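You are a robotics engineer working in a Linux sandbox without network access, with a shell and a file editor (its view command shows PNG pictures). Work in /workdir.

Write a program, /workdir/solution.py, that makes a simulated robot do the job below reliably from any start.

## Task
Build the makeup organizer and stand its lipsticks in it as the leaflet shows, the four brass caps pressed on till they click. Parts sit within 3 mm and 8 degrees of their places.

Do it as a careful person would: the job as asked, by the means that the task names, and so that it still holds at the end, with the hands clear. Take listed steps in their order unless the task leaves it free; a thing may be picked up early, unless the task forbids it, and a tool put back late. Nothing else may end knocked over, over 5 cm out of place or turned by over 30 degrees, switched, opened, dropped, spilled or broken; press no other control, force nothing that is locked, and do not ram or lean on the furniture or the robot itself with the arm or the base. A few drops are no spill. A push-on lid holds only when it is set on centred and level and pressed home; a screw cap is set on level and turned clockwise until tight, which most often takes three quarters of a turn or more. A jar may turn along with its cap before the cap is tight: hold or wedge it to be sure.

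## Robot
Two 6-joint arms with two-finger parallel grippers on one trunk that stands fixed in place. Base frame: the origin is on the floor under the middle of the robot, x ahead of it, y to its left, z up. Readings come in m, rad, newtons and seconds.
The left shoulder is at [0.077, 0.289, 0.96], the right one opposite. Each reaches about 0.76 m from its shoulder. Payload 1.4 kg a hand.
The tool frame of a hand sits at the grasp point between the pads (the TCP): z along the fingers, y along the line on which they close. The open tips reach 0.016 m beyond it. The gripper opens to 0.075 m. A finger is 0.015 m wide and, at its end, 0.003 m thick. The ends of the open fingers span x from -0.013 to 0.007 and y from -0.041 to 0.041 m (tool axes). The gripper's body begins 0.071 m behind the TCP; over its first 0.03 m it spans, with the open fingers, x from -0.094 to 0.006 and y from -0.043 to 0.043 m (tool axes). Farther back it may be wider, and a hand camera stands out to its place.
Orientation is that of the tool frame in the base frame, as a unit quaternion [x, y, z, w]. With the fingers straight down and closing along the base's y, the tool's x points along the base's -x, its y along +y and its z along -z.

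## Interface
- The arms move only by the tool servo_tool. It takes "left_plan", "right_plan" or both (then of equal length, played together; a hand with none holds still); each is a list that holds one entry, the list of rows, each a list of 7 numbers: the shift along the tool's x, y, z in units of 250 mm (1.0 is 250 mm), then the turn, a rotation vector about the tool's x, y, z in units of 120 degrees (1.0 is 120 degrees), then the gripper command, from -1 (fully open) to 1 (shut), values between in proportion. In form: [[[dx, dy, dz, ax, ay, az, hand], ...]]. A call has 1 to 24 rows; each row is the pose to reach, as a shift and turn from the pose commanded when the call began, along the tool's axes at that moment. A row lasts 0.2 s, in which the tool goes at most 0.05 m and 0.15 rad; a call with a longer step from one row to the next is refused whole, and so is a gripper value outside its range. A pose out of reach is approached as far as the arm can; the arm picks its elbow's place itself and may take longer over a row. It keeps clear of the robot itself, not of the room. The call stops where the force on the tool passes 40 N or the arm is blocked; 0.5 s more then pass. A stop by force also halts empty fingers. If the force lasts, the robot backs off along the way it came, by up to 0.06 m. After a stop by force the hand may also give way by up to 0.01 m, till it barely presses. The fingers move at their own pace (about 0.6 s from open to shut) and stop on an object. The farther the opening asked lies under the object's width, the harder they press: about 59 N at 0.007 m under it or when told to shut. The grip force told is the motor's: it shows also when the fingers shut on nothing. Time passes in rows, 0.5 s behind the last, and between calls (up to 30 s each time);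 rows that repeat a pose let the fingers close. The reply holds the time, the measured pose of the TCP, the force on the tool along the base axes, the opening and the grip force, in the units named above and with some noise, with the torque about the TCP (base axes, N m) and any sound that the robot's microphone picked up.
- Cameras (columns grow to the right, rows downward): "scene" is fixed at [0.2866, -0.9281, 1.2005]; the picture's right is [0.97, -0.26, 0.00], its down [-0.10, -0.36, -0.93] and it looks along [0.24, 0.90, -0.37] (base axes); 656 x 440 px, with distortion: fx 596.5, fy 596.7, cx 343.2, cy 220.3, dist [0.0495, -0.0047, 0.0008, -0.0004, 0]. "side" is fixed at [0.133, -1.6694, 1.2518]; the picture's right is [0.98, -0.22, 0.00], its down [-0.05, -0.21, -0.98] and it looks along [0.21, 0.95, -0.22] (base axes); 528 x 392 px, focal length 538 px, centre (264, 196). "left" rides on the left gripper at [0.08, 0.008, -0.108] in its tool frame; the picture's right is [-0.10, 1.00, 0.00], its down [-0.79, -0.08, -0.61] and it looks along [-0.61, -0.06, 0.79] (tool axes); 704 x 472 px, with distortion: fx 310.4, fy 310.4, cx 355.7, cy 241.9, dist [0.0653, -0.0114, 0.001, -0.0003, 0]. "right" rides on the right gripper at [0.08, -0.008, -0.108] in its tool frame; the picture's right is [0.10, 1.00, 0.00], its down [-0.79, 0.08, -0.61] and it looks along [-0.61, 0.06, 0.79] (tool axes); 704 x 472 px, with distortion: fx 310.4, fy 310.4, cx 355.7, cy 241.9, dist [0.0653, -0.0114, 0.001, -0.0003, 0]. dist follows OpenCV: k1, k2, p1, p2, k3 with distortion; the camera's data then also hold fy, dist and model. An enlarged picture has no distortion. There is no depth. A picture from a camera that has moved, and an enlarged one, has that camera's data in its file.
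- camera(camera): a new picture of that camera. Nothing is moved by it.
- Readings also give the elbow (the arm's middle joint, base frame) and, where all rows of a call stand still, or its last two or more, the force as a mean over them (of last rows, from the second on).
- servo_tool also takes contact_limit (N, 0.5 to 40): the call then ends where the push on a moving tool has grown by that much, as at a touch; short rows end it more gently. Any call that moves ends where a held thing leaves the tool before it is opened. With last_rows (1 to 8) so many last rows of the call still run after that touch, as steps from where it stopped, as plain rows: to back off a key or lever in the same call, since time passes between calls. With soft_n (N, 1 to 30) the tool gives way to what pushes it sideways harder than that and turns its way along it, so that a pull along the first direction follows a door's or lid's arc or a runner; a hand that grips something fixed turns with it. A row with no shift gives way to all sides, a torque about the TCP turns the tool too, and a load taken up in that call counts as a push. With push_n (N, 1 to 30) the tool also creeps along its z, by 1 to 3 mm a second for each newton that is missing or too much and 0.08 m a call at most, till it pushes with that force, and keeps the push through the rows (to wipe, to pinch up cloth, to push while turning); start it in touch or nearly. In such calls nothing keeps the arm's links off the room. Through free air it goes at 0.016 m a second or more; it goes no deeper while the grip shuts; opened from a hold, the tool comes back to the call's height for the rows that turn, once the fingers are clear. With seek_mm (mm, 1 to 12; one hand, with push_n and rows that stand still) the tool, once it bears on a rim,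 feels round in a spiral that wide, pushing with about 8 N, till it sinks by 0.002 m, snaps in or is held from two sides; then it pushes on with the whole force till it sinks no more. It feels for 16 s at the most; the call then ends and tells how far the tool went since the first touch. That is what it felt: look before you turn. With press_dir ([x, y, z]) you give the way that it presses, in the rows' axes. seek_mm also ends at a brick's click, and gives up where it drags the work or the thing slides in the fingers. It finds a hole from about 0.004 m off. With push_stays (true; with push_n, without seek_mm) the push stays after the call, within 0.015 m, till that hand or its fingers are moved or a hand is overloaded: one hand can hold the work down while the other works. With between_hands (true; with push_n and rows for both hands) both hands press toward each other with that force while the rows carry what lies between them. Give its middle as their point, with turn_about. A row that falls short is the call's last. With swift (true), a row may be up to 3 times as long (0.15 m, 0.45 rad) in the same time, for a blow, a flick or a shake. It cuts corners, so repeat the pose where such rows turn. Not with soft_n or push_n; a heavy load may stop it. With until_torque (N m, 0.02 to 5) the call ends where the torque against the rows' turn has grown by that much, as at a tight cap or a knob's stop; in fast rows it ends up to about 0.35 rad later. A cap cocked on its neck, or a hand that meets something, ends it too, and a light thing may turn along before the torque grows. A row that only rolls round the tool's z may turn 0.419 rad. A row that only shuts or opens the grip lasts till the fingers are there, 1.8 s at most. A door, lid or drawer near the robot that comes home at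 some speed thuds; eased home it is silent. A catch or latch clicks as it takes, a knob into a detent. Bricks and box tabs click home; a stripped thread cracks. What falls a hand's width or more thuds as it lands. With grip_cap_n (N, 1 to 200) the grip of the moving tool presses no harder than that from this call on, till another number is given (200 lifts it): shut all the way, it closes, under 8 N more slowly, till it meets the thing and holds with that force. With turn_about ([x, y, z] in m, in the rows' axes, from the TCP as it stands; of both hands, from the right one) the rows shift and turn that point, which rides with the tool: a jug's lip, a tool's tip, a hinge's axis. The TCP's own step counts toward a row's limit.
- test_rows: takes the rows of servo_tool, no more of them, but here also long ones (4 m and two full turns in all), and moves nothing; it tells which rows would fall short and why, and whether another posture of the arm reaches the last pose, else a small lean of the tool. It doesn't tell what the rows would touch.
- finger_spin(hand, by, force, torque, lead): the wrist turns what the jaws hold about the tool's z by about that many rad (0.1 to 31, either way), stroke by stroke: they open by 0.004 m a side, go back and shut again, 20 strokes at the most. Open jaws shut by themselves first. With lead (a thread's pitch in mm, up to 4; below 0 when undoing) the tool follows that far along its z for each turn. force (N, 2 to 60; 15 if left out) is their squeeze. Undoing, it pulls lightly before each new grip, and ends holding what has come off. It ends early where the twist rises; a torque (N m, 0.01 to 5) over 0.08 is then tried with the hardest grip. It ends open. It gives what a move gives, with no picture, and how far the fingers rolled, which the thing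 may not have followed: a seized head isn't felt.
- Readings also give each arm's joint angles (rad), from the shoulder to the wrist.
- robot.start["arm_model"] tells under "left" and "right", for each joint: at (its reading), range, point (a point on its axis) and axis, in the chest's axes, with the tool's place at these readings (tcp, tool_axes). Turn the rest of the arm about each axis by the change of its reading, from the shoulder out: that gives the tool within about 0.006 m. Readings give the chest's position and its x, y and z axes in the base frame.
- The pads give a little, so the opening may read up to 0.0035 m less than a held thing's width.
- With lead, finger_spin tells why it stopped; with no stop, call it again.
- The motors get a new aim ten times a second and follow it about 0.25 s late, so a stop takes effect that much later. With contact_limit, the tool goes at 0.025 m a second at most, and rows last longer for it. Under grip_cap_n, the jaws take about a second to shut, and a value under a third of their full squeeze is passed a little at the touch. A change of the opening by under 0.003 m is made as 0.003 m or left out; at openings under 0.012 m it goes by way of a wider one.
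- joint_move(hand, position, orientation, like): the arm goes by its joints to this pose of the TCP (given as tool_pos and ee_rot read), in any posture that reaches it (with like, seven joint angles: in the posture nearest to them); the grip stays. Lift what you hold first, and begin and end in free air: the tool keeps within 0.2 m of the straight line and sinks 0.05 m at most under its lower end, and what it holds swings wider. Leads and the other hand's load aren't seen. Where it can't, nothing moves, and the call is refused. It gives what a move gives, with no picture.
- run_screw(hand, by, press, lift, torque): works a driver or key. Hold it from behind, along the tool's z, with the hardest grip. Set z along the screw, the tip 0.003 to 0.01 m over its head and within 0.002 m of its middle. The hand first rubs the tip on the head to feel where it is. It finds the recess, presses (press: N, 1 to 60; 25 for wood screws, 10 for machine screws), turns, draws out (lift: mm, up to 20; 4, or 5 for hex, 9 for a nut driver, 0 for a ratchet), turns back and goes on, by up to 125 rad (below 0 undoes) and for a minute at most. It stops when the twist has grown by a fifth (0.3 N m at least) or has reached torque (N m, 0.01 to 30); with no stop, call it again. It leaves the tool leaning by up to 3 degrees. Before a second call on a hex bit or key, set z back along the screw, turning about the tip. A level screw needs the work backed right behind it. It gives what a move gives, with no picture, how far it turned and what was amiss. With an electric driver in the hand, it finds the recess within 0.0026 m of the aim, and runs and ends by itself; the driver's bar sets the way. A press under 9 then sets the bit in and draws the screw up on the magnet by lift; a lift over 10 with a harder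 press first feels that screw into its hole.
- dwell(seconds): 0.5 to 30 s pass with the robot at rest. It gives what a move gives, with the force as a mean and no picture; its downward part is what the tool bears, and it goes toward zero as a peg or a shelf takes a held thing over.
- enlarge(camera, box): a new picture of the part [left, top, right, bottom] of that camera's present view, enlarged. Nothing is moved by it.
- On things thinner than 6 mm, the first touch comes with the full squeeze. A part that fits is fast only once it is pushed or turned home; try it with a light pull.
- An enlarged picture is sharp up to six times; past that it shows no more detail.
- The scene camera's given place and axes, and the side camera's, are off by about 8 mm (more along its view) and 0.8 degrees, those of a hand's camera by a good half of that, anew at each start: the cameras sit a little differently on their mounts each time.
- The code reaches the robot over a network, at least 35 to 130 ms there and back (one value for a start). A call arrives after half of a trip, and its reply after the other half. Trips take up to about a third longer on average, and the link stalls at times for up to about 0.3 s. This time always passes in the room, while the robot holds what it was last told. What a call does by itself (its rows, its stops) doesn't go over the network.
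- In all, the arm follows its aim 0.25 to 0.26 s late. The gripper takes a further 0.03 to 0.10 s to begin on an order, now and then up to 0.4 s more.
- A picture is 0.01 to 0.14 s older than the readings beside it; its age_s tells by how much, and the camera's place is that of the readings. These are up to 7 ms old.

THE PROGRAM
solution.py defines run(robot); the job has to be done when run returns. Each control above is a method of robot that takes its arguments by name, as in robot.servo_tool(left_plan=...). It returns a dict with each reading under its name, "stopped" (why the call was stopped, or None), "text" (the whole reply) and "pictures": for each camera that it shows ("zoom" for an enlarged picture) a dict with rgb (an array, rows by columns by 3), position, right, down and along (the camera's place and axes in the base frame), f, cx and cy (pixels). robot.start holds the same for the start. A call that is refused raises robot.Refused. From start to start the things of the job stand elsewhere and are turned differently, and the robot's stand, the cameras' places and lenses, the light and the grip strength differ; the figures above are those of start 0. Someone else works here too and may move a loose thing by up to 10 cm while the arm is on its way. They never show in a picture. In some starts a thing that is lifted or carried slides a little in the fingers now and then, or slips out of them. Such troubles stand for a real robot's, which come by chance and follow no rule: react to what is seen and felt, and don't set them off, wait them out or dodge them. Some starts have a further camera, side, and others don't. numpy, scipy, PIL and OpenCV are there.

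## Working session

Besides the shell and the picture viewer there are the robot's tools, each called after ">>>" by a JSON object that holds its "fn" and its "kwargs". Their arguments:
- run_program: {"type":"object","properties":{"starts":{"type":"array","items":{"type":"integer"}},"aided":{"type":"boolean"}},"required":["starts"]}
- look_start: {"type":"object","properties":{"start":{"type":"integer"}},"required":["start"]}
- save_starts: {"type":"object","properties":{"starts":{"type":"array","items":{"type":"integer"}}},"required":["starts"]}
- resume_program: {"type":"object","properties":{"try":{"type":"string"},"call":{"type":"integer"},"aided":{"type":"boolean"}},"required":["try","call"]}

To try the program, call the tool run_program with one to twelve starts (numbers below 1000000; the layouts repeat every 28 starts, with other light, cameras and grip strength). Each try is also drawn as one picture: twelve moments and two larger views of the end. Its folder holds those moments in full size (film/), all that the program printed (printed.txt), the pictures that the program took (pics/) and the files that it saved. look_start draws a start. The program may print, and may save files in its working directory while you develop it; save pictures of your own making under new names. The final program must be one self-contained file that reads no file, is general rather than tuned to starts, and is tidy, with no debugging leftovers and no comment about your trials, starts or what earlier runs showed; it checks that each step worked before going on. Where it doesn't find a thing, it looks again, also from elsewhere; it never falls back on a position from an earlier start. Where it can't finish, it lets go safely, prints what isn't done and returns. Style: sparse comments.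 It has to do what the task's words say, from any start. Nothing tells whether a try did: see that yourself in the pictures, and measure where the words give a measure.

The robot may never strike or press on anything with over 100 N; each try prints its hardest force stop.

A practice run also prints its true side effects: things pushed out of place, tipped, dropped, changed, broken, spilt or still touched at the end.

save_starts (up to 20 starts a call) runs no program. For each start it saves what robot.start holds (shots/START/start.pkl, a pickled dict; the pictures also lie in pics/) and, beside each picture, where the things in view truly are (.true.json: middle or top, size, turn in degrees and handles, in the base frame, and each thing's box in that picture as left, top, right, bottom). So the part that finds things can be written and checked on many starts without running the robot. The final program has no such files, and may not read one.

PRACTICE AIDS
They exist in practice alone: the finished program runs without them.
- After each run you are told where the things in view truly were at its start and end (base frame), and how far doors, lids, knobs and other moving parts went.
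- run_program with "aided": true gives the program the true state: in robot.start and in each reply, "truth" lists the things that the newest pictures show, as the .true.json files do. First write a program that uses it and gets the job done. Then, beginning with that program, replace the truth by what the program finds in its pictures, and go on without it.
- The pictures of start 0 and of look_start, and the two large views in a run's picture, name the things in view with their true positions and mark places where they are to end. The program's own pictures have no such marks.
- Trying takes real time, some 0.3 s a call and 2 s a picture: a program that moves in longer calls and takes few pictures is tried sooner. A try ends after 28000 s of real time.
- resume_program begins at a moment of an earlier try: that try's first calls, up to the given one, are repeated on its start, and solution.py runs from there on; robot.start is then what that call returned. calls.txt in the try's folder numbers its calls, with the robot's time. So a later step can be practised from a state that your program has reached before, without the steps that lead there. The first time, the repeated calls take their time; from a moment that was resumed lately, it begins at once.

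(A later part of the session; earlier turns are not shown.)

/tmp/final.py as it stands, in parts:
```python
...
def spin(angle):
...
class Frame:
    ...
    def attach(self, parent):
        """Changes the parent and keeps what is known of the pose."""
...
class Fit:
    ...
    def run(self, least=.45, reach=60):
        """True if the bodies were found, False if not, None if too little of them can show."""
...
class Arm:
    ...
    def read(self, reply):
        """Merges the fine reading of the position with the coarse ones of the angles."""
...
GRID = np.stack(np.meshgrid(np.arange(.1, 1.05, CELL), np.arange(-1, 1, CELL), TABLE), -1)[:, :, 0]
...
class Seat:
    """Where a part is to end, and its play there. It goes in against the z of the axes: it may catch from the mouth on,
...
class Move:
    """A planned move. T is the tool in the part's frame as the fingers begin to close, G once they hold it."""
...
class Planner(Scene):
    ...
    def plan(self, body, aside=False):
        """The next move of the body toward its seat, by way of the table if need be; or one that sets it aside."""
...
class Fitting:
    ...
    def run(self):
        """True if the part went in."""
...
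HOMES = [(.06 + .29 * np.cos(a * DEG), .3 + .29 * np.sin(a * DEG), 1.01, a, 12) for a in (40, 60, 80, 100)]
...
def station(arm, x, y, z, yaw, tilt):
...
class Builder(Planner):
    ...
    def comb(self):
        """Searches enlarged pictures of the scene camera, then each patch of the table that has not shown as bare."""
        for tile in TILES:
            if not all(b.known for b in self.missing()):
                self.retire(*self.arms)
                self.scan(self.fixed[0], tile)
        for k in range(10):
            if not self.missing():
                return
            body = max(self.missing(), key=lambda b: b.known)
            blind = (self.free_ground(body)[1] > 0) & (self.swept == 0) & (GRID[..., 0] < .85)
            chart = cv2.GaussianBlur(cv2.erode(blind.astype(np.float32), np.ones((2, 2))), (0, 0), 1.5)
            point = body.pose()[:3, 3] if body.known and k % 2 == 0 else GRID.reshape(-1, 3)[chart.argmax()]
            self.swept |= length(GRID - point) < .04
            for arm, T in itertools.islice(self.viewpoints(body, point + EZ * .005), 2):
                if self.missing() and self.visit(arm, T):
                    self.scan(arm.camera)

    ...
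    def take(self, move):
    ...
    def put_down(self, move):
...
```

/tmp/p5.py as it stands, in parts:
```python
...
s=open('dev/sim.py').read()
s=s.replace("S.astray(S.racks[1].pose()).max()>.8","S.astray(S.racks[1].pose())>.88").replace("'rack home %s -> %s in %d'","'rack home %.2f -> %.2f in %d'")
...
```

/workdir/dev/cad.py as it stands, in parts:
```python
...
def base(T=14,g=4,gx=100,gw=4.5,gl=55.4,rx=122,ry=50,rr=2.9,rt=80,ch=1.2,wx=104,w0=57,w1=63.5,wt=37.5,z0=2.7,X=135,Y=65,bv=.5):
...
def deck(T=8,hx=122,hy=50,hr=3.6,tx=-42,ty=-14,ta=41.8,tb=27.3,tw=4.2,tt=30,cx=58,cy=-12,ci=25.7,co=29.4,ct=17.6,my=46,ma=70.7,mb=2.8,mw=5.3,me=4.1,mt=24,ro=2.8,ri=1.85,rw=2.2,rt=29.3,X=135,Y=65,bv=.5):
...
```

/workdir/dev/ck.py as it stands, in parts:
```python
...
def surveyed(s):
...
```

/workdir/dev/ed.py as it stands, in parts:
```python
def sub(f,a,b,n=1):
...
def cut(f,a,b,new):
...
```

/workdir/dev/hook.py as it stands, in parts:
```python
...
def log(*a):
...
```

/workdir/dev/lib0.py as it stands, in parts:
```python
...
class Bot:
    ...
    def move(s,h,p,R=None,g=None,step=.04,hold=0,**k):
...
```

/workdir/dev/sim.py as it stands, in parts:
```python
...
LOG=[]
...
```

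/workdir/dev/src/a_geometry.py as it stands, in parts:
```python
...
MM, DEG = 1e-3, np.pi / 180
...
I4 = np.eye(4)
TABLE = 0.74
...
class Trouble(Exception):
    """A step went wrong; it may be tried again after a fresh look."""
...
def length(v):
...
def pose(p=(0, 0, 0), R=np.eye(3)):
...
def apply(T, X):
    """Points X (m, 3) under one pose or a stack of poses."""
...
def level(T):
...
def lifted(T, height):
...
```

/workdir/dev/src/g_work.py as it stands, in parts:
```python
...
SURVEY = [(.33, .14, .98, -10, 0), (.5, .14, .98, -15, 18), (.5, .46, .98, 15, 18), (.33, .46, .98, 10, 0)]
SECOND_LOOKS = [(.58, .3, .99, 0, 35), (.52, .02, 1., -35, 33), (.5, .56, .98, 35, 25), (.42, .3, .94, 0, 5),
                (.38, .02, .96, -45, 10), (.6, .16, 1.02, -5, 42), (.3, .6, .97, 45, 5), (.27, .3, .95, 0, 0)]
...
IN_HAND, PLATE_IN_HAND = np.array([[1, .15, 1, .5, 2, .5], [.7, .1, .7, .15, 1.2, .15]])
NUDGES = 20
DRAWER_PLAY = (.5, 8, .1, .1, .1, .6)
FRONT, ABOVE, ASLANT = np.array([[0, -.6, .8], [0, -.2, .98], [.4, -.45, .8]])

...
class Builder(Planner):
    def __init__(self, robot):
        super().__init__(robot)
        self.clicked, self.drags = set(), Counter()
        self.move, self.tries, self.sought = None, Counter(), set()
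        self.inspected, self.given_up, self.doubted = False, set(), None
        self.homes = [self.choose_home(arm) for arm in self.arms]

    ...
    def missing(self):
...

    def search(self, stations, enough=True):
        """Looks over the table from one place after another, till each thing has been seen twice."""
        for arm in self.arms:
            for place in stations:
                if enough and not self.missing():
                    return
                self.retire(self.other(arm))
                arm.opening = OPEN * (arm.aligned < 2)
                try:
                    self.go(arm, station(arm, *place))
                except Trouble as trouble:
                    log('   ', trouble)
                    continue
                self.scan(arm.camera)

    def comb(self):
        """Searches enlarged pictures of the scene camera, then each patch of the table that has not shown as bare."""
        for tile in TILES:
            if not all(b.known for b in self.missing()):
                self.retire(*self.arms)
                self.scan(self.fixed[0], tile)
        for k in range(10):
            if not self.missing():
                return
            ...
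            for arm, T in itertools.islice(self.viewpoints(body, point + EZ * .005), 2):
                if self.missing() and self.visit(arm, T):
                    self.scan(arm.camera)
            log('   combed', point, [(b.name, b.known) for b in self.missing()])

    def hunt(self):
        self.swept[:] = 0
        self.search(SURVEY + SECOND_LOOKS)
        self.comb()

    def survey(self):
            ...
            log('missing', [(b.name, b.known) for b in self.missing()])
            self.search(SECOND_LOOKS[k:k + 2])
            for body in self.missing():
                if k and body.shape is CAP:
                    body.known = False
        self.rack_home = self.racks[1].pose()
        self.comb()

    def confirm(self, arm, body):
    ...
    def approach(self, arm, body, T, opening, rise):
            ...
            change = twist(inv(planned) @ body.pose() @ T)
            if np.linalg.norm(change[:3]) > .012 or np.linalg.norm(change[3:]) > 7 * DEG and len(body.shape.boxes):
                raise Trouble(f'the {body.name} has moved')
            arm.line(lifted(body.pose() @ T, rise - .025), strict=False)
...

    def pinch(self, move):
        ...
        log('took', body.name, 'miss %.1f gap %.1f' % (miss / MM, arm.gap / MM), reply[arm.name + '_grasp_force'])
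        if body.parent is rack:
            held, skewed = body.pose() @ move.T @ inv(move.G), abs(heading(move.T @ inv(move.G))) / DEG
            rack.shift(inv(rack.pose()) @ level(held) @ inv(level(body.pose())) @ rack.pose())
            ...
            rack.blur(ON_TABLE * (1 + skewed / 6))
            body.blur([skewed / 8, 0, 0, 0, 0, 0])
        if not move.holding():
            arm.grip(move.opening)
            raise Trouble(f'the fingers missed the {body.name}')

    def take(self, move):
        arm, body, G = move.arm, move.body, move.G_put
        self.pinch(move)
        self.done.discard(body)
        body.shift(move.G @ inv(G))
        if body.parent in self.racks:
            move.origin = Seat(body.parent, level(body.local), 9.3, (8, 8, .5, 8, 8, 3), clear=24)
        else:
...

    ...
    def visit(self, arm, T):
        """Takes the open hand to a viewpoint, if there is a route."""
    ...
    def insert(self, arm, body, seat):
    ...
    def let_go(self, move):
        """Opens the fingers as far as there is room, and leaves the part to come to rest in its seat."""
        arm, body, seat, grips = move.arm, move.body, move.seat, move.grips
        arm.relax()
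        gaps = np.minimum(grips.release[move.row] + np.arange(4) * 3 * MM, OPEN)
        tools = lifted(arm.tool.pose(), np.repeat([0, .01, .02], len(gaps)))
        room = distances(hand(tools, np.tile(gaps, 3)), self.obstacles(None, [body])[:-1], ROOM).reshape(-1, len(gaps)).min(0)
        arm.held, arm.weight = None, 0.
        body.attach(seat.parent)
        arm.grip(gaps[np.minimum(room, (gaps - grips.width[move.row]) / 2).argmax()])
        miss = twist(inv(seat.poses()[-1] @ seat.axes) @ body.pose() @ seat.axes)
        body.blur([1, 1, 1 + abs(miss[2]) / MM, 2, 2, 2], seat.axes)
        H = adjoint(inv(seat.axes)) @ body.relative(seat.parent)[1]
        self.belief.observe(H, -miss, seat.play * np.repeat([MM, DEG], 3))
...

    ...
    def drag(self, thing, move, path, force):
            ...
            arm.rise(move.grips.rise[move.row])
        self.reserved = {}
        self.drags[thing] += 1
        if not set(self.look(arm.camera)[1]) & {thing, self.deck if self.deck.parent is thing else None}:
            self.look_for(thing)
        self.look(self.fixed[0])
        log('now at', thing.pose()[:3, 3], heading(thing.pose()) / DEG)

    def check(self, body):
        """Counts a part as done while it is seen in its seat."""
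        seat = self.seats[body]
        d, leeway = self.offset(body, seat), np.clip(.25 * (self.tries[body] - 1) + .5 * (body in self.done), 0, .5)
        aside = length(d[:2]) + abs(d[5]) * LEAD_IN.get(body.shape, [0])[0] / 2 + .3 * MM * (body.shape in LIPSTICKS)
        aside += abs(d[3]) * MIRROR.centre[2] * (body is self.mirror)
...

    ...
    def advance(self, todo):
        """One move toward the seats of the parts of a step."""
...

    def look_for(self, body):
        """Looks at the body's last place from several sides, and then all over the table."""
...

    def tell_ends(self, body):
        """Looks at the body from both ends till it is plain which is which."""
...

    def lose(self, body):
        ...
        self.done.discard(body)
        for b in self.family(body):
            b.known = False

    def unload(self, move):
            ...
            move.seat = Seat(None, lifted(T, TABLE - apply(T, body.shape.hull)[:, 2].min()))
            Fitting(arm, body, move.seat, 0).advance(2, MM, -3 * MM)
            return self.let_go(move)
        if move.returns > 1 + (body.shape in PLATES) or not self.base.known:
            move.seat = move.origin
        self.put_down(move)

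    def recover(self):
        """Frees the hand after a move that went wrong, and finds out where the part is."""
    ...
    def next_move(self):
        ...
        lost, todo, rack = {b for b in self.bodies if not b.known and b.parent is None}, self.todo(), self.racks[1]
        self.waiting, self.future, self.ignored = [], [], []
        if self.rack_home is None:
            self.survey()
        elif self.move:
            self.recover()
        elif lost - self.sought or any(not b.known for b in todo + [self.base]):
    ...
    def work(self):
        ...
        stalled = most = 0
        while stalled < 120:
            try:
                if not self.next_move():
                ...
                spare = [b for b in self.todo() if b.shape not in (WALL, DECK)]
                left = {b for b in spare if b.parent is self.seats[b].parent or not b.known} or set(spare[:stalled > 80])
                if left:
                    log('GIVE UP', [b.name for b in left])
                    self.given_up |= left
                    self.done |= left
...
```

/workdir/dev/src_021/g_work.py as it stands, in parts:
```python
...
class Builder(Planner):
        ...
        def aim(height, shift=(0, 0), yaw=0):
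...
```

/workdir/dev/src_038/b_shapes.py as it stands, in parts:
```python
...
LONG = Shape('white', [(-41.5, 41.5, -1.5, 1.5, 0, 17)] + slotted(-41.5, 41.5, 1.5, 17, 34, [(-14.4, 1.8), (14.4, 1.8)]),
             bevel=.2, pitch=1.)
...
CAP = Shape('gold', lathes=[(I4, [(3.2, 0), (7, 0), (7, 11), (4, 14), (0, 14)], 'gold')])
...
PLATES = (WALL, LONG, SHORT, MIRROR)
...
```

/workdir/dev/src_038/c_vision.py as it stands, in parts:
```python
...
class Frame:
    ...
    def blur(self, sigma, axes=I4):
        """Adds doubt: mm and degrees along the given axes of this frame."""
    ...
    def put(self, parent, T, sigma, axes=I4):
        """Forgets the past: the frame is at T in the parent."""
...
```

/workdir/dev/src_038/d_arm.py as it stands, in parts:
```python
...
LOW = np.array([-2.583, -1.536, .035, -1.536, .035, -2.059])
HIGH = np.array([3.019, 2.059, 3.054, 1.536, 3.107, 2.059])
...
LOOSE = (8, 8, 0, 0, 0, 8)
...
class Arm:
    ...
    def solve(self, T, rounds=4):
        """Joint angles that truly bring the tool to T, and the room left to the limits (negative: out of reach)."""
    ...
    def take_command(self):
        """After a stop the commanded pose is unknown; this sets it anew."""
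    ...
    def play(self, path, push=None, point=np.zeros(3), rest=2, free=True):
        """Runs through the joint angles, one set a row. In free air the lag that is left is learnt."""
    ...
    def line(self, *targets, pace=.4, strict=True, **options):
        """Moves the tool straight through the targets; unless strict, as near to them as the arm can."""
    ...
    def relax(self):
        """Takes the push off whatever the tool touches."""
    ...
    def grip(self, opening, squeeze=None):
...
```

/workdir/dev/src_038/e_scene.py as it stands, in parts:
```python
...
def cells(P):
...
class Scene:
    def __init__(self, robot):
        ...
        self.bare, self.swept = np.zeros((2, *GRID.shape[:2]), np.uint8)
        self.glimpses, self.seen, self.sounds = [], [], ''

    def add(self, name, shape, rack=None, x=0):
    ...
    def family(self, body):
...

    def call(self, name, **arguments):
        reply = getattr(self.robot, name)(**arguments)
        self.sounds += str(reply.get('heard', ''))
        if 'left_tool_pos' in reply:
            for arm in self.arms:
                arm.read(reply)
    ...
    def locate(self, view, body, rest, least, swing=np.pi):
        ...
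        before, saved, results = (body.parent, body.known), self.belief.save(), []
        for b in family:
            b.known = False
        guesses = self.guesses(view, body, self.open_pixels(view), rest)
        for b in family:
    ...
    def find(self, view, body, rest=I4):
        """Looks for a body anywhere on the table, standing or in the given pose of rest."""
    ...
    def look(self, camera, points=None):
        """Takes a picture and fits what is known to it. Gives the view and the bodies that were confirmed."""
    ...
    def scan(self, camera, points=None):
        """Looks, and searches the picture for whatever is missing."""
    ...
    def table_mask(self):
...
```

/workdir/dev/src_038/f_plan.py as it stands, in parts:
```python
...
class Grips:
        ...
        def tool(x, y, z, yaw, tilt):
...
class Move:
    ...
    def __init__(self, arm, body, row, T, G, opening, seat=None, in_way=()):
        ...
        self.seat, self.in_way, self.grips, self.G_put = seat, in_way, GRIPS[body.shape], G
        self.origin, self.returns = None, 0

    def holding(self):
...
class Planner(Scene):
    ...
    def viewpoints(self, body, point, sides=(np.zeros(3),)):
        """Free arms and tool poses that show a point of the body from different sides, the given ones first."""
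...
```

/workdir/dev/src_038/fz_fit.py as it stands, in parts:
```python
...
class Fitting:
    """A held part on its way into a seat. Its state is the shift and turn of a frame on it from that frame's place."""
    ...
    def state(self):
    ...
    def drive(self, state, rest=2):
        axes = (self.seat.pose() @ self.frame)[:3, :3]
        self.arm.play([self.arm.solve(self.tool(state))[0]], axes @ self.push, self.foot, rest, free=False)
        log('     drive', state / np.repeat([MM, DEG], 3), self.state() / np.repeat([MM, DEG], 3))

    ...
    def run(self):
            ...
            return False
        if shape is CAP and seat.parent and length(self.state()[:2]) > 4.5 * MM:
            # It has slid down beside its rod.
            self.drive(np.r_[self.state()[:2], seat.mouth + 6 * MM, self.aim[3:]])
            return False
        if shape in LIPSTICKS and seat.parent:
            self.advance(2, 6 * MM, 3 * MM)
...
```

```bash
cd /workdir; python - <<'E'
import sys; sys.path.insert(0,'dev'); from ed import *
sub('e_',"        self.glimpses, self.seen, self.sounds = [], [], ''\n","        self.glimpses, self.seen, self.sounds, self.clock = [], [], '', 0\n")
sub('e_',"        self.sounds += str(reply.get('heard', ''))\n","        self.sounds += str(reply.get('heard', ''))\n        self.clock = reply.get('time_s', self.clock)\n")
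sub('e_',"    def call(self, name, **arguments):","""    def forget(self, body):
        for b in self.family(body):
            b.known = False

    def call(self, name, **arguments):""")
sub('e_',"""                    for b in self.family(body):
                        b.known = False
            elif quality""","""                    self.forget(body)
            elif quality""")
sub('e_',"""        for b in family:
            b.known = False
        guesses =""","""        self.forget(body)
        guesses =""")
sub('g_',"""        self.done.discard(body)
        for b in self.family(body):
            b.known = False
""","""        self.done.discard(body)
        self.forget(body)
""")
# unconfirmed finds
sub('g_',"""                if self.missing() and self.visit(arm, T):
                    self.scan(arm.camera)
""","""                if self.missing() and self.visit(arm, T):
                    self.scan(arm.camera)
            if k % 2 == 0 and k < 6 and body in self.missing():
                self.forget(body)
""")
sub('g_',"""            self.search(SECOND_LOOKS[k:k + 2])
            for body in self.missing():
                if k and body.shape is CAP:
                    body.known = False
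        self.rack_home = self.racks[1].pose()
        self.comb()
""","""            self.forget_strays()
            self.search(SECOND_LOOKS[k:k + 2])
            for body in self.missing():
                if k and body.shape is CAP:
                    body.known = False
        self.comb()
        self.rack_home = self.racks[1].pose()
""")
sub('g_',"    def search(self, stations, enough=True):",'''    def forget_strays(self):
        """Drops what was seen only once, and off the table."""
        for body in self.missing():
            column, row = cells(body.pose()[:3, 3])
            if not self.table_mask()[row, column]:
                self.forget(body)

    def search(self, stations, enough=True):''')
sub('g_',"""        self.search(SURVEY + SECOND_LOOKS)
        self.comb()
""","""        for stations in (SURVEY, SECOND_LOOKS):
            self.search(stations)
            self.forget_strays()
        self.comb()
""")
# the rack's home
sub('g_',"        self.inspected, self.given_up, self.doubted = False, set(), None\n","        self.inspected, self.given_up, self.doubted, self.rack_touched = False, set(), None, False\n")
sub('g_',"""        if body.parent is rack:
            held, skewed""","""        if not move.holding():
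            move.missed = True
            arm.grip(move.opening)
            raise Trouble(f'the fingers missed the {body.name}')
        if body.parent is rack:
            self.rack_home, self.rack_touched = self.rack_home if self.rack_touched else rack.pose(), True
            held, skewed""")
sub('g_',"""            body.blur([skewed / 8, 0, 0, 0, 0, 0])
        if not move.holding():
            arm.grip(move.opening)
            raise Trouble(f'the fingers missed the {body.name}')
""","""            body.blur([skewed / 8, 0, 0, 0, 0, 0])
""")
sub('f_',"        self.origin, self.returns = None, 0\n","        self.origin, self.returns, self.missed = None, 0, False\n")
E
grep -n "rack_home" dev/src/*.py; grep -h "^site.* wall \[" runs/03[2-7]_*/log.txt | wc -l; grep -h -A12 "^site.* wall \[" runs/03[2-7]_*/log.txt | grep -c dragged;  python dev/sheet.py runs/038_start308 252 300 12 /tmp/s308b.png; cat dev/dry.py | head -50
```

```text
dev/src/f_plan.py:171:        self.rack_home, self.sited, self.failed, self.ignored, self.done = None, False, [], [], set()
dev/src/f_plan.py:553:        change = inv(self.rack_home @ RACK_MIDDLE) @ T @ RACK_MIDDLE
dev/src/g_work.py:120:        self.rack_home = self.racks[1].pose()
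dev/src/g_work.py:168:            self.rack_home, self.rack_touched = self.rack_home if self.rack_touched else rack.pose(), True
dev/src/g_work.py:621:        if self.rack_home is None:
dev/src/g_work.py:685:        if self.rack_home is not None and self.astray(self.racks[1].pose()) > 1:
182
73
14
# dry run of work() on the survey checkpoints: dry.py s... [-v] [-sSEED]
exec(open('/workdir/dev/ck.py').read())
import io,contextlib
ns['checkpoint']=lambda S:None
seed=int(([a[2:] for a in sys.argv if a[:2]=='-s']+[0])[0])
for s in [int(a) for a in sys.argv[1:] if a[0]!='-']:
    S=surveyed(s); S.drags=Counter(); S.jobs=[]; S.workloads[:]=np.nan; S.reserved={}; del LOG[:]; t=time.time()
    RANDOM.bit_generator.state=np.random.default_rng(seed*100+s).bit_generator.state
    for a,b in itertools.combinations(S.caps,2):
        if np.linalg.norm(a.pose()[:3,3]-b.pose()[:3,3])<.011: b.known=False
    if s==12: S.lipsticks[1].put(None,pose([.773,.031,TABLE]),1)
    if seed:
        for a in S.arms:
            for l,ax in zip(a.links[:6],a.axes): l.shift(turn(ax*RANDOM.normal()*.7*DEG))
        for b in S.bodies:
            if b.parent is None: b.shift(mm(*RANDOM.normal(size=2)*1.5,0))
    S.rack_home=S.racks[1].pose()
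    for a in S.arms: a.lost=False; play(a,[a.solve(station(a,*HOMES[0]))[0]])
    unknown=[b for b in S.seats if not b.known]; S.given_up|=set(unknown); S.done|=set(unknown); S.sought=set(unknown)
    if '-d' in sys.argv: draw(S,f'/tmp/d{s}a.png')
    with contextlib.redirect_stdout(io.StringIO()): S.work()
    if '-d' in sys.argv: draw(S,f'/tmp/d{s}b.png',sum(S.reserved.values(),[]))
    L=[l for l in LOG if l.startswith(("plan","site","push ","rack","TROUBLE","nudged"))]
    open(f'/tmp/dry{s}.txt','w').write('\n'.join(L))
    if '-v' in sys.argv: print('\n'.join(l[:150] for l in L))
    B=S.base.pose(); left=[b.name for b in S.seats if b not in S.done]
    worst=max([(float(l.split('cost ')[1].split()[0])+float(l.split('cost ')[1].split()[1]),l[5:14]) for l in L if l.startswith('plan') and l.endswith('seat []')] or [(0,'')])
    print(s,'FAIL '+left[0] if left else 'ok','parks %d drags %d base %.2f %.2f %d rack %.2f/%d worst %.1f %s %.0fs'%(sum('park' in l and l.endswith('[]') for l in L),sum(l.startswith('dragged') for l in LOG),*B[:2,3],heading(B)/DEG,S.astray(S.racks[1].pose()),S.tries[S.racks[1]],*worst,time.time()-t),dict(Counter(l[8:120] for l in L if l.startswith('TROUBLE'))) or '','unknown %d'%len(unknown) if unknown else '',flush=True)
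    S.robot=None; _Pk(open(f'/tmp/fail{s}.pkl','wb')).dump(S)
```

View /tmp/s308b.png

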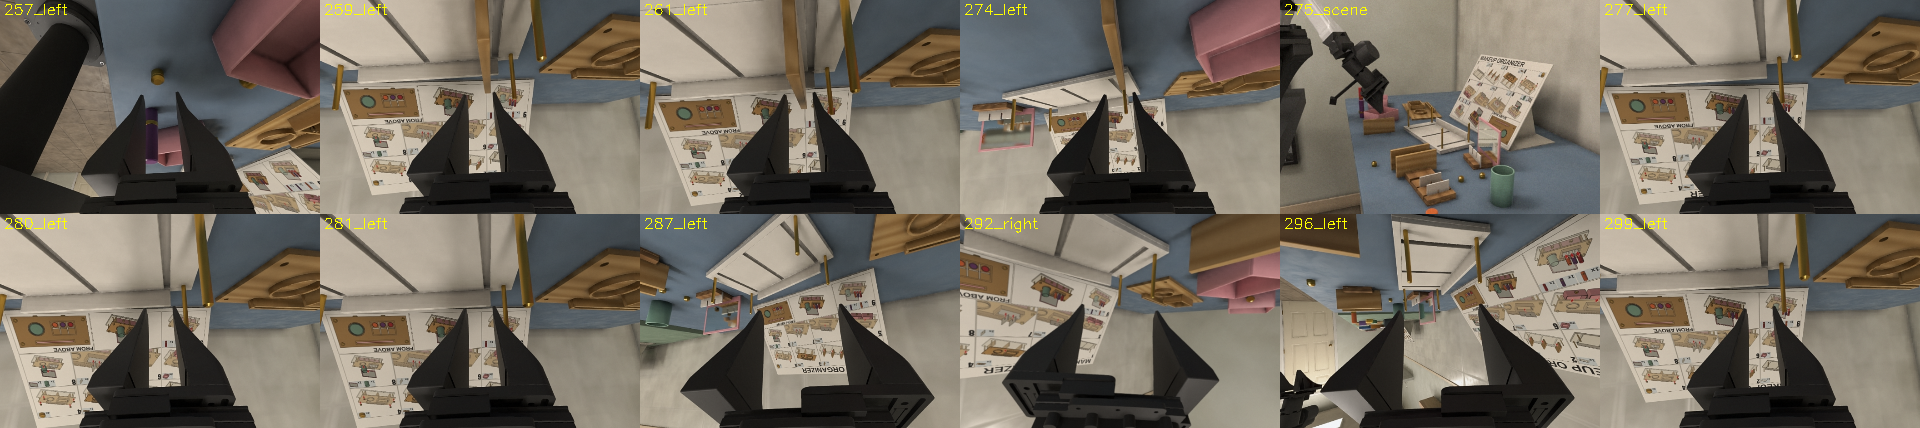

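```bash
cd /workdir; python - <<'E'
import sys; sys.path.insert(0,'dev'); from ed import *
sub('g_',"""        if not move.holding():
            move.missed = True
            arm.grip(move.opening)
            raise Trouble(f'the fingers missed the {body.name}')
        if body.parent is rack:
            self.rack_home, self.rack_touched = self.rack_home if self.rack_touched else rack.pose(), True
""","""        move.missed = not move.holding()
        if body.parent is rack and arm.gap > .6 * MM:
            self.rack_touched = True
""")
sub('g_',"""            body.blur([skewed / 8, 0, 0, 0, 0, 0])
""","""            body.blur([skewed / 8, 0, 0, 0, 0, 0])
        if move.missed:
            arm.grip(move.opening)
            raise Trouble(f'the fingers missed the {body.name}')
""")
sub('g_',"""        self.waiting, self.future, self.ignored = [], [], []
        if self.rack_home is None:
""","""        self.waiting, self.future, self.ignored = [], [], []
        if self.rack_home is not None and not self.rack_touched:
            self.rack_home = rack.pose()
        if self.rack_home is None:
""")
# has moved
sub('g_',"""            if np.linalg.norm(change[:3]) > .012 or np.linalg.norm(change[3:]) > 7 * DEG and len(body.shape.boxes):
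""","""            size = max(np.linalg.norm(change[:3]) / .012, np.linalg.norm(change[3:]) / (7 * DEG) * bool(len(body.shape.boxes)))
            if size > 1 + min(self.tries[body, 'moved'], 3) * .4 * bool(body.parent):
                self.tries[body, 'moved'] += 1
""")
# drag
sub('g_',"""            arm.relax()
        finally:
""","""            arm.relax()
            by_plate = move.holding() and move.body.shape in PLATES
        finally:
""")
sub('g_',"""        self.reserved = {}
        self.drags[thing] += 1
""","""        self.reserved, left = {}, level(move.body.pose())
        self.drags[thing] += 1
""")
sub('g_',"""        self.look(self.fixed[0])
        log('now at'""","""        self.look(self.fixed[0])
        if by_plate and length((move.body.pose() - left)[:2, 3]) > .05:
            # The plate has come out of its slot, and stands where the hand left it.
            self.done.discard(move.body)
            move.body.put(None, lifted(left, TABLE - left[2, 3]), LOOSE)
            move.body.play = LOOSE, I4
            self.look_for(move.body)
        log('now at'""")
# look_for
cut('g_',"    def look_for(self, body):","    def tell_ends(self, body):",'''    def look_for(self, body, doubtful=False):
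        """Looks at the body's last place from several sides, and then all over the table."""
        gone, shown = not body.known, set()
        for arm, T in itertools.islice(self.viewpoints(body, apply(body.pose(), body.shape.centre * [1, 1, 1.6])), 3):
            if self.visit(arm, T):
                view, seen = self.look(arm.camera)
                gone, shown = not body.known or self.gone(view, body), shown | set(seen)
                if body in seen or gone and body.parent is None and self.find(view, body):
                    return
        if body.parent is None or body.parent in self.racks and not shown & set(self.family(body.parent)):
            self.lose(body.parent or body)
            self.hunt()
        elif gone or doubtful:
            self.lose(body)
            self.look_for(body)

''')
sub('g_',"""            arm.held, arm.weight = None, 0.
            self.lose(body)
            self.look_for(body)
        elif body not in self.seen:
            self.look_for(body)
""","""            arm.held, arm.weight = None, 0.
            self.trace_fall(move)
        elif body not in self.seen:
            self.look_for(body, move.missed)
""")
sub('g_',"    def recover(self):",'''    def trace_fall(self, move):
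        """Looks for a part that has slipped out, first in the seat that it was over."""
        body = move.body
        below = [s for s in (move.origin, move.seat) if s.parent and length((s.pose() - body.pose())[:2, 3]) < .01]
        if below and body.shape is not CAP:
            body.play = FALLEN, below[0].axes
            body.put(below[0].parent, below[0].T, *body.play)
        else:
            self.lose(body)
        self.look_for(body, True)

    def recover(self):''')
sub('g_',"NUDGES = 20\n","NUDGES, WORKING_TIME = 20, 2400\n")
sub('g_',"DRAWER_PLAY = (.5, 8, .1, .1, .1, .6)\n","DRAWER_PLAY, FALLEN = (.5, 8, .1, .1, .1, .6), (3, 3, 2, 5, 3, 3)\n")
sub('g_',"""            Fitting(arm, body, move.seat, 0).advance(2, MM, -3 * MM)
            return self.let_go(move)
""","""            try:
                Fitting(arm, body, move.seat, 0).advance(2, MM, -3 * MM)
            except Stopped:
                arm.take_command()
            return self.let_go(move)
""")
sub('g_',"        while stalled < 120:\n","        while stalled < 100 and self.clock < WORKING_TIME:\n")
sub('g_',"or set(spare[:stalled > 80])\n","or set(spare[:stalled > 56])\n")
sub('g_',"""                if left:
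                    log('GIVE UP'""","""                if left:
                    left |= {*self.shorts, *self.lipsticks} if self.long in left and self.long.parent is not self.deck else set()
                    log('GIVE UP'""")
# long divider judged by its middle
sub('g_',"""        aside = length(d[:2]) + abs(d[5])""","""        d[1] -= d[3] * LONG.centre[2] * (body is self.long)
        aside = length(d[:2]) + abs(d[5])""")
sub('fz',"""        if shape is CAP and seat.parent and length(self.state()[:2]) > 4.5 * MM:
            # It has slid down beside its rod.
            self.drive(np.r_[self.state()[:2], seat.mouth + 6 * MM, self.aim[3:]])
            return False
""","""        now = self.state()
        aside = abs(now[1] + now[5] * np.array([0, self.lever])).max() if shape is LONG else length(now[:2])
        if shape in (CAP, LONG) and seat.parent and aside > 4.5 * MM:
            # It has slid down beside its rod or its ribs.
            self.arm.line(self.tool(np.r_[now[:2], seat.mouth + 6 * MM, now[3:]]), pace=.2, strict=False, free=False)
            return False
""")
sub('fz',"        self.arm.play([self.arm.solve(self.tool(state))[0]], axes @ self.push, self.foot, rest, free=False)\n",
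"        q = self.arm.solve(self.tool(state))[0].clip(LOW + .02, HIGH - .02)\n        self.arm.play([q], axes @ self.push, self.foot, rest, free=False)\n")
E
cat dev/ed.py; sed -n '/def look_for/,/def todo/p' dev/src/g_work.py; sed -n '/def drag/,/def nudge_rack/p' dev/src/g_work.py; grep -n "^class Stopped\|^class NotFound\|^class Trouble\|^def level\|^def length\|^def lifted" -A4 dev/src/*.py; sed -n 1,40p dev/ck.py; sed -n '/^class Frame/,/def put/p' dev/src/a_geometry.py
```

```text
def sub(f,a,b,n=1):
    p=[x for x in __import__('glob').glob('/workdir/dev/src/*.py') if x.split('/')[-1].startswith(f)][0]
    s=open(p).read(); assert a in s,(f,a); open(p,'w').write(s.replace(a,b) if n==0 else s.replace(a,b,n))
def cut(f,a,b,new):
    p=[x for x in __import__('glob').glob('/workdir/dev/src/*.py') if x.split('/')[-1].startswith(f)][0]
    s=open(p).read(); i=s.index(a); j=s.index(b,i+1) if b else len(s); open(p,'w').write(s[:i]+new+s[j:])
    def look_for(self, body, doubtful=False):
        """Looks at the body's last place from several sides, and then all over the table."""
        gone, shown = not body.known, set()
        for arm, T in itertools.islice(self.viewpoints(body, apply(body.pose(), body.shape.centre * [1, 1, 1.6])), 3):
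            if self.visit(arm, T):
                view, seen = self.look(arm.camera)
                gone, shown = not body.known or self.gone(view, body), shown | set(seen)
                if body in seen or gone and body.parent is None and self.find(view, body):
                    return
        if body.parent is None or body.parent in self.racks and not shown & set(self.family(body.parent)):
            self.lose(body.parent or body)
            self.hunt()
        elif gone or doubtful:
            self.lose(body)
            self.look_for(body)

    def tell_ends(self, body):
        """Looks at the body from both ends till it is plain which is which."""
        self.tries[body, 'ends'] += 1
        sides = unit(np.outer([1, -1], body.pose()[:3, 1 + (body.shape in LYING)]) + 1.5 * EZ)
        for arm, T in itertools.islice(self.viewpoints(body, apply(body.pose(), body.shape.centre), sides), 3):
            if body.sense < 40 and self.visit(arm, T):
                self.look(arm.camera)

    def lose(self, body):
        body.attach(None)
        body.rests = [I4, LYING[body.shape]] if body.shape in LYING else [I4]
        self.done.discard(body)
        self.forget(body)

    def unload(self, move):
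        """Gets rid of a part that didn't arrive: into its seat after all, back where it was, or down on the spot."""
        arm, body, way = move.arm, move.body, move.seat.poses()
        move.returns += 1
        if np.linalg.norm(body.pose()[:3, 3] - way[-1, :3, 3]) < np.linalg.norm(way[0, :3, 3] - way[-1, :3, 3]):
            arm.line(*way[[len(way) - 3, 0]] @ inv(body.local), pace=.15, strict=False, free=False)
        for camera in (arm.camera, self.fixed[0]):
            self.scan(camera)
        if move.returns > 4:
            T = level(body.pose()) if body.pose()[2, 2] > .7 else body.pose()
            move.seat = Seat(None, lifted(T, TABLE - apply(T, body.shape.hull)[:, 2].min()))
            try:
                Fitting(arm, body, move.seat, 0).advance(2, MM, -3 * MM)
            except Stopped:
                arm.take_command()
            return self.let_go(move)
        if move.returns > 1 + (body.shape in PLATES) or not self.base.known:
            move.seat = move.origin
        self.put_down(move)

    def trace_fall(self, move):
        """Looks for a part that has slipped out, first in the seat that it was over."""
        body = move.body
        below = [s for s in (move.origin, move.seat) if s.parent and length((s.pose() - body.pose())[:2, 3]) < .01]
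        if below and body.shape is not CAP:
            body.play = FALLEN, below[0].axes
            body.put(below[0].parent, below[0].T, *body.play)
        else:
            self.lose(body)
        self.look_for(body, True)

    def recover(self):
        """Frees the hand after a move that went wrong, and finds out where the part is."""
        move, arm, body = self.move, self.move.arm, self.move.body
        self.failed.append((arm, body, move.row))
        if arm.lost:
            arm.take_command()
        if arm.held and move.holding():
            self.unload(move)
        elif arm.held:
            arm.held, arm.weight = None, 0.
            self.trace_fall(move)
        elif body not in self.seen:
            self.look_for(body, move.missed)
        if body in self.seats:
            self.check(body)

    def todo(self):
    def drag(self, thing, move, path, force):
        """Slides the base or a rack along the path, by itself or by a part that stands in it."""
        arm = move.arm
        self.pinch(move)
        tool, way = inv(thing.pose()) @ arm.tool.pose(), unit(path[-1, :3, 3] - path[-2, :3, 3])
        thing.attach(arm.tool)
        try:
            arm.line(*path[1:] @ tool, pace=.15, strict=False, push=(way - EZ / 3) * force, point=PAD, free=False)
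            log('dragged', thing.name, twist(inv(path[-1]) @ thing.pose()) / np.repeat([MM, DEG], 3))
            if move.body is self.mirror:
                T = self.mirror.pose()
                arm.line(level(T) @ AWAY @ inv(T) @ arm.tool.pose(), pace=.2, strict=False, free=False)
                self.mirror.put(thing, level(self.mirror.local) @ AWAY, IN_SLOT)
            arm.relax()
            by_plate = move.holding() and move.body.shape in PLATES
        finally:
            T = level(thing.pose())
            thing.put(None, lifted(T, path[0, 2, 3] - T[2, 3]), [6, 6, .4, .15, .15, 4])
            for part in self.family(thing)[1:]:
                part.blur(*part.play or [IN_SLOT])
            arm.grip(move.opening)
            arm.rise(move.grips.rise[move.row])
        self.reserved, left = {}, level(move.body.pose())
        self.drags[thing] += 1
        if not set(self.look(arm.camera)[1]) & {thing, self.deck if self.deck.parent is thing else None}:
            self.look_for(thing)
        self.look(self.fixed[0])
        if by_plate and length((move.body.pose() - left)[:2, 3]) > .05:
            # The plate has come out of its slot, and stands where the hand left it.
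            self.done.discard(move.body)
            move.body.put(None, lifted(left, TABLE - left[2, 3]), LOOSE)
            move.body.play = LOOSE, I4
            self.look_for(move.body)
        log('now at', thing.pose()[:3, 3], heading(thing.pose()) / DEG)

    def check(self, body):
        """Counts a part as done while it is seen in its seat."""
        seat = self.seats[body]
        d, leeway = self.offset(body, seat), np.clip(.25 * (self.tries[body] - 1) + .5 * (body in self.done), 0, .5)
        d[1] -= d[3] * LONG.centre[2] * (body is self.long)
        aside = length(d[:2]) + abs(d[5]) * LEAD_IN.get(body.shape, [0])[0] / 2 + .3 * MM * (body.shape in LIPSTICKS)
        aside += abs(d[3]) * MIRROR.centre[2] * (body is self.mirror)
        fits = aside < (2.3 + leeway) * MM and abs(d[2]) < (1.9 + leeway) * MM and abs(d[3:]).max() < (6 + 2 * leeway) * DEG
        if body.shape is DRAWER:
            fits = d[2] < min(.8 + .4 * self.tries[body, 'push'] + leeway, 2.4) * MM
        if body.known and body.parent is seat.parent and fits and (body.shape is not CAP or body in self.clicked):
            self.reserved = self.reserved if body in self.done else {}
            self.done.add(body)
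            body.play = (np.multiply(STIRRED[body.shape], 3), I4) if body.shape in STIRRED else None
        elif body.shape in (*STIRRED, DRAWER) and body not in self.given_up and not (body.shape is WALL and self.deck in self.done):
            self.done.discard(body)

    def nudge_rack(self):
dev/src/a_geometry.py:22:class Trouble(Exception):
dev/src/a_geometry.py-23-    """A step went wrong; it may be tried again after a fresh look."""
dev/src/a_geometry.py-24-
dev/src/a_geometry.py-25-
dev/src/a_geometry.py:26:class NotFound(Trouble):
dev/src/a_geometry.py-27-    """A whole search did not show a part."""
dev/src/a_geometry.py-28-
dev/src/a_geometry.py-29-
dev/src/a_geometry.py:30:class Stopped(Trouble):
dev/src/a_geometry.py-31-    """A move of an arm ended early."""
dev/src/a_geometry.py-32-
dev/src/a_geometry.py-33-
dev/src/a_geometry.py-34-# ---------------------------------------------------------------- rigid motions
--
dev/src/a_geometry.py:36:def length(v):
dev/src/a_geometry.py-37-    return np.sqrt(np.einsum('...i,...i', v, v))
dev/src/a_geometry.py-38-
dev/src/a_geometry.py-39-
dev/src/a_geometry.py-40-def unit(v):
--
dev/src/a_geometry.py:99:def level(T):
dev/src/a_geometry.py-100-    return pose(T[..., :3, 3]) @ spin(heading(T))
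dev/src/a_geometry.py-101-
dev/src/a_geometry.py-102-
dev/src/a_geometry.py:103:def lifted(T, height):
dev/src/a_geometry.py-104-    return pose(np.multiply.outer(height, EZ)) @ T
dev/src/a_geometry.py-105-
dev/src/a_geometry.py-106-
dev/src/a_geometry.py-107-def wrap(angle):
# offline access to checkpoints
exec(open('/workdir/dev/sim.py').read().split("if __name__")[0])
import glob,os
exec(open('/workdir/dev/hook.py').read().split('_look = Scene.look')[0].replace('def log(','def _unused(').replace('globals()','ns'))
class Recorder: pass
def opened(path):
    S=restore(path,None)
    class R: start=pickle.load(open('/workdir/shots/0/start.pkl','rb')); Refused=KeyError
    F=Builder(R); S.robot=R
    for k,v in F.__dict__.items(): S.__dict__.setdefault(k,v)
    for a,b in zip(S.arms+S.bodies,F.arms+F.bodies):
        for k,v in b.__dict__.items(): a.__dict__.setdefault(k,v)
    return S,F
def surveyed(s):
    run=[r for r in glob.glob(f'/workdir/runs/02[123]_start{s}')][0]
    S,F=opened(min(glob.glob(run+'/ck*.pkl'),key=lambda p:int(p.split('ck')[-1][:-4])))
    m=dict(zip(F.bodies,S.bodies)); S.seats={m[b]:x for b,x in F.seats.items()}
    for x in S.seats.values(): x.parent=m[x.parent]
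    return S
def draw(S,name,extra=()):
    im=np.full((900,560,3),255,np.uint8); px=lambda P:np.c_[(P[:,0]-.1)*640,(.7-P[:,1])*640].astype(np.int32)
    m=S.table_mask(); [cv2.circle(im,tuple(map(int,u)),2,(235,225,215),-1) for u in px(GRID[m])]
    for b in S.bodies:
        if b.known:
            H=cv2.convexHull(px(apply(b.pose(),b.shape.hull))); cv2.polylines(im,[H],True,(0,0,200) if b.shape is CAP else (0,0,0),1)
            if b.parent is None: cv2.putText(im,b.name[:6],tuple(map(int,H[:,0].mean(0))),0,.4,(200,0,0))
    for P in extra: cv2.polylines(im,[cv2.convexHull(px(P))],True,(0,160,0),1)
    cv2.imwrite(name,im)
exec('def reseat'+open('/workdir/dev/hook.py').read().split('def reseat')[1].split('def which')[0])
```

```bash
cd /workdir; python - <<'E'
import sys; sys.path.insert(0,'dev'); from ed import *
sub('g_',"""            point = body.pose()[:3, 3] if body.known and k % 2 == 0 else GRID.reshape(-1, 3)[chart.argmax()]
""","""            checking = body.known and k % 2 == 0
            point = body.pose()[:3, 3] if checking else GRID.reshape(-1, 3)[chart.argmax()]
""")
sub('g_',"            if k % 2 == 0 and k < 6 and body in self.missing():\n","            if checking and k < 6 and len(body.shape.boxes) and body in self.missing():\n")
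sub('g_',"        while stalled < 100 and self.clock < WORKING_TIME:\n","        while stalled < 100 and (self.clock < WORKING_TIME or any(arm.held for arm in self.arms)):\n")
E
python dev/mkfinal.py /tmp/final.py; python -m pyflakes /tmp/final.py 2>&1 | head; cat > /tmp/unit.py <<'E'
exec(open('/workdir/dev/ck.py').read())
ns['checkpoint']=lambda S:None
S=surveyed(2); S.drags=Counter(); S.jobs=[]; S.workloads[:]=np.nan; S.reserved={}
for a in S.arms: a.lost=False; play(a,[a.solve(station(a,*HOMES[0]))[0]])
for b in S.bodies:
    if b.parent is None: b.credit=1
S.forget_strays(); print('dropped',[b.name for b in S.bodies if not b.known])
P=S.racks[1].pose(); S.racks[1].put(None,pose([.25,-.35,TABLE]),1); S.forget_strays(); print('dropped',[b.name for b in S.bodies if not b.known])
S.racks[1].put(None,P,1)
for b in S.bodies: b.known=True; b.credit=2
S.rack_home=P
m=S.plan(S.mirror) if 0 else None
arm=S.arms[1]; body=S.mirror
mv=Move(arm,body,0,I4,I4,.02,S.seats[body]); mv.origin=Seat(body.parent,level(body.local),9.3,(8,8,.5,8,8,3),clear=24)
body.attach(arm.tool); S.trace_fall(mv); print(body.parent.name,body.known,body.pose()[:3,3])
S.look=lambda *a,**k:(None,[]); S.gone=lambda *a:False; S.find=lambda *a:False; S.hunt=lambda:print('hunt',[b.name for b in S.missing()])
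S.look_for(S.long); S.look_for(S.cup)
for b in S.bodies: b.known=True
w=S.walls[0]; w.put(S.base,S.seats[w].T,1); S.look_for(w); print(w.parent.name); S.look_for(w,True); print(w.parent)
E
export OMP_NUM_THREADS=1 OPENBLAS_NUM_THREADS=1; (timeout 70 python dev/dry.py 0 -s5 > /tmp/o1 2>&1 &) ; timeout 60 python /tmp/unit.py 2>&1 | tail -20; sleep 40; cat /tmp/o1
```

```text
attrs never read set()
2714 lines, longest 151
python3.13: No module named pyflakes
dropped []
dropped ['mirror rack', 'long divider', 'mirror']
mirror rack True [ 0.68 -0.18  0.75]
hunt ['mirror rack']
hunt ['mirror rack', 'cup']
base
hunt ['wall']
None
```

```bash
cd /workdir; diff dev/final_038.py /tmp/final.py; cat /tmp/o1; cat > /tmp/unit2.py <<'E'
exec(open('/workdir/dev/ck.py').read())
ns['checkpoint']=lambda S:None
S=surveyed(2); S.drags=Counter(); S.jobs=[]; S.workloads[:]=np.nan; S.reserved={}; S.rack_home=S.racks[1].pose()
for a in S.arms: a.lost=False; play(a,[a.solve(station(a,*HOMES[0]))[0]])
for b in S.bodies: b.known=True; b.credit=2
S.base.put(None,pose([.48,0,TABLE])@spin(-90*DEG),1); S.deck.put(S.base,S.seats[S.deck].T,1)
for b in S.bodies:
    if b.parent is None and b not in (S.base,*S.racks): b.known=False
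m=S.plan(S.long); S.take(m); S.put_down(m); print(S.long in S.done,S.rack_touched,m.missed)
print([l for l in LOG if 'passed' in l or 'placed' in l][-3:])
m=S.plan(S.long); S.take(m); f=Fitting(m.arm,S.long,S.seats[S.long],0); f.aim[1]=.008; f.lead_in=lambda:True; m.arm.line(f.tool(f.aim)); print(f.run(),f.state())
E
OMP_NUM_THREADS=1 timeout 40 python /tmp/unit2.py 2>&1 | tail
```

```text
940c940
<         self.glimpses, self.seen, self.sounds = [], [], ''
---
>         self.glimpses, self.seen, self.sounds, self.clock = [], [], '', 0
953a954,957
>     def forget(self, body):
>         for b in self.family(body):
>             b.known = False
> 
956a961
>         self.clock = reply.get('time_s', self.clock)
1050,1051c1055
<         for b in family:
<             b.known = False
---
>         self.forget(body)
1178,1179c1182
<                     for b in self.family(body):
<                         b.known = False
---
>                     self.forget(body)
1375c1378
<         self.origin, self.returns = None, 0
---
>         self.origin, self.returns, self.missed = None, 0, False
1929c1932,1933
<         self.arm.play([self.arm.solve(self.tool(state))[0]], axes @ self.push, self.foot, rest, free=False)
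---
>         q = self.arm.solve(self.tool(state))[0].clip(LOW + .02, HIGH - .02)
>         self.arm.play([q], axes @ self.push, self.foot, rest, free=False)
2000,2002c2004,2008
<         if shape is CAP and seat.parent and length(self.state()[:2]) > 4.5 * MM:
<             # It has slid down beside its rod.
<             self.drive(np.r_[self.state()[:2], seat.mouth + 6 * MM, self.aim[3:]])
---
>         now = self.state()
>         aside = abs(now[1] + now[5] * np.array([0, self.lever])).max() if shape is LONG else length(now[:2])
>         if shape in (CAP, LONG) and seat.parent and aside > 4.5 * MM:
>             # It has slid down beside its rod or its ribs.
>             self.arm.line(self.tool(np.r_[now[:2], seat.mouth + 6 * MM, now[3:]]), pace=.2, strict=False, free=False)
2022,2023c2028,2029
< NUDGES = 20
< DRAWER_PLAY = (.5, 8, .1, .1, .1, .6)
---
> NUDGES, WORKING_TIME = 20, 2400
> DRAWER_PLAY, FALLEN = (.5, 8, .1, .1, .1, .6), (3, 3, 2, 5, 3, 3)
2036c2042
<         self.inspected, self.given_up, self.doubted = False, set(), None
---
>         self.inspected, self.given_up, self.doubted, self.rack_touched = False, set(), None, False
2064a2071,2077
>     def forget_strays(self):
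>         """Drops what was seen only once, and off the table."""
>         for body in self.missing():
>             column, row = cells(body.pose()[:3, 3])
>             if not self.table_mask()[row, column]:
>                 self.forget(body)
> 
2091c2104,2105
<             point = body.pose()[:3, 3] if body.known and k % 2 == 0 else GRID.reshape(-1, 3)[chart.argmax()]
---
>             checking = body.known and k % 2 == 0
>             point = body.pose()[:3, 3] if checking else GRID.reshape(-1, 3)[chart.argmax()]
2095a2110,2111
>             if checking and k < 6 and len(body.shape.boxes) and body in self.missing():
>                 self.forget(body)
2099c2115,2117
<         self.search(SURVEY + SECOND_LOOKS)
---
>         for stations in (SURVEY, SECOND_LOOKS):
>             self.search(stations)
>             self.forget_strays()
2109a2128
>             self.forget_strays()
2114d2132
<         self.rack_home = self.racks[1].pose()
2115a2134
>         self.rack_home = self.racks[1].pose()
2145c2164,2166
<             if np.linalg.norm(change[:3]) > .012 or np.linalg.norm(change[3:]) > 7 * DEG and len(body.shape.boxes):
---
>             size = max(np.linalg.norm(change[:3]) / .012, np.linalg.norm(change[3:]) / (7 * DEG) * bool(len(body.shape.boxes)))
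>             if size > 1 + min(self.tries[body, 'moved'], 3) * .4 * bool(body.parent):
>                 self.tries[body, 'moved'] += 1
2157c2178,2180
<         if body.parent is rack:
---
>         move.missed = not move.holding()
>         if body.parent is rack and arm.gap > .6 * MM:
>             self.rack_touched = True
2163c2186
<         if not move.holding():
---
>         if move.missed:
2440a2464
>             by_plate = move.holding() and move.body.shape in PLATES
2448c2472
<         self.reserved = {}
---
>         self.reserved, left = {}, level(move.body.pose())
2452a2477,2482
>         if by_plate and length((move.body.pose() - left)[:2, 3]) > .05:
>             # The plate has come out of its slot, and stands where the hand left it.
>             self.done.discard(move.body)
>             move.body.put(None, lifted(left, TABLE - left[2, 3]), LOOSE)
>             move.body.play = LOOSE, I4
>             self.look_for(move.body)
2457a2488
>         d[1] -= d[3] * LONG.centre[2] * (body is self.long)
2527c2558
<     def look_for(self, body):
---
>     def look_for(self, body, doubtful=False):
2529c2560
<         gone = not body.known
---
>         gone, shown = not body.known, set()
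2533c2564
<                 gone = not body.known or self.gone(view, body)
---
>                 gone, shown = not body.known or self.gone(view, body), shown | set(seen)
2536,2539c2567,2572
<         if body.parent and not gone:
<             return
<         self.lose(body)
<         self.hunt()
---
>         if body.parent is None or body.parent in self.racks and not shown & set(self.family(body.parent)):
>             self.lose(body.parent or body)
>             self.hunt()
>         elif gone or doubtful:
>             self.lose(body)
>             self.look_for(body)
2553,2554c2586
<         for b in self.family(body):
<             b.known = False
---
>         self.forget(body)
2567c2599,2602
<             Fitting(arm, body, move.seat, 0).advance(2, MM, -3 * MM)
---
>             try:
>                 Fitting(arm, body, move.seat, 0).advance(2, MM, -3 * MM)
>             except Stopped:
>                 arm.take_command()
2572a2608,2618
>     def trace_fall(self, move):
>         """Looks for a part that has slipped out, first in the seat that it was over."""
>         body = move.body
>         below = [s for s in (move.origin, move.seat) if s.parent and length((s.pose() - body.pose())[:2, 3]) < .01]
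>         if below and body.shape is not CAP:
>             body.play = FALLEN, below[0].axes
>             body.put(below[0].parent, below[0].T, *body.play)
>         else:
>             self.lose(body)
>         self.look_for(body, True)
> 
2583,2584c2629
<             self.lose(body)
<             self.look_for(body)
---
>             self.trace_fall(move)
2586c2631
<             self.look_for(body)
---
>             self.look_for(body, move.missed)
2596a2642,2643
>         if self.rack_home is not None and not self.rack_touched:
>             self.rack_home = rack.pose()
2627c2674
<         while stalled < 120:
---
>         while stalled < 100 and (self.clock < WORKING_TIME or any(arm.held for arm in self.arms)):
2640c2687
<                 left = {b for b in spare if b.parent is self.seats[b].parent or not b.known} or set(spare[:stalled > 80])
---
>                 left = {b for b in spare if b.parent is self.seats[b].parent or not b.known} or set(spare[:stalled > 56])
2641a2689
>                     left |= {*self.shorts, *self.lipsticks} if self.long in left and self.long.parent is not self.deck else set()
True True False
['placed long divider [0. 0. 0. 0. 0. 0.]']
True [-0.  0.  0. -0.  0. -0.]
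```

```bash
cd /workdir; cp /tmp/final.py solution.py; cp /tmp/final.py dev/final_039.py; cp -r dev/src dev/src_039; python -c "import solution"; pkill -f dry.py
```

```text
(no output)
```

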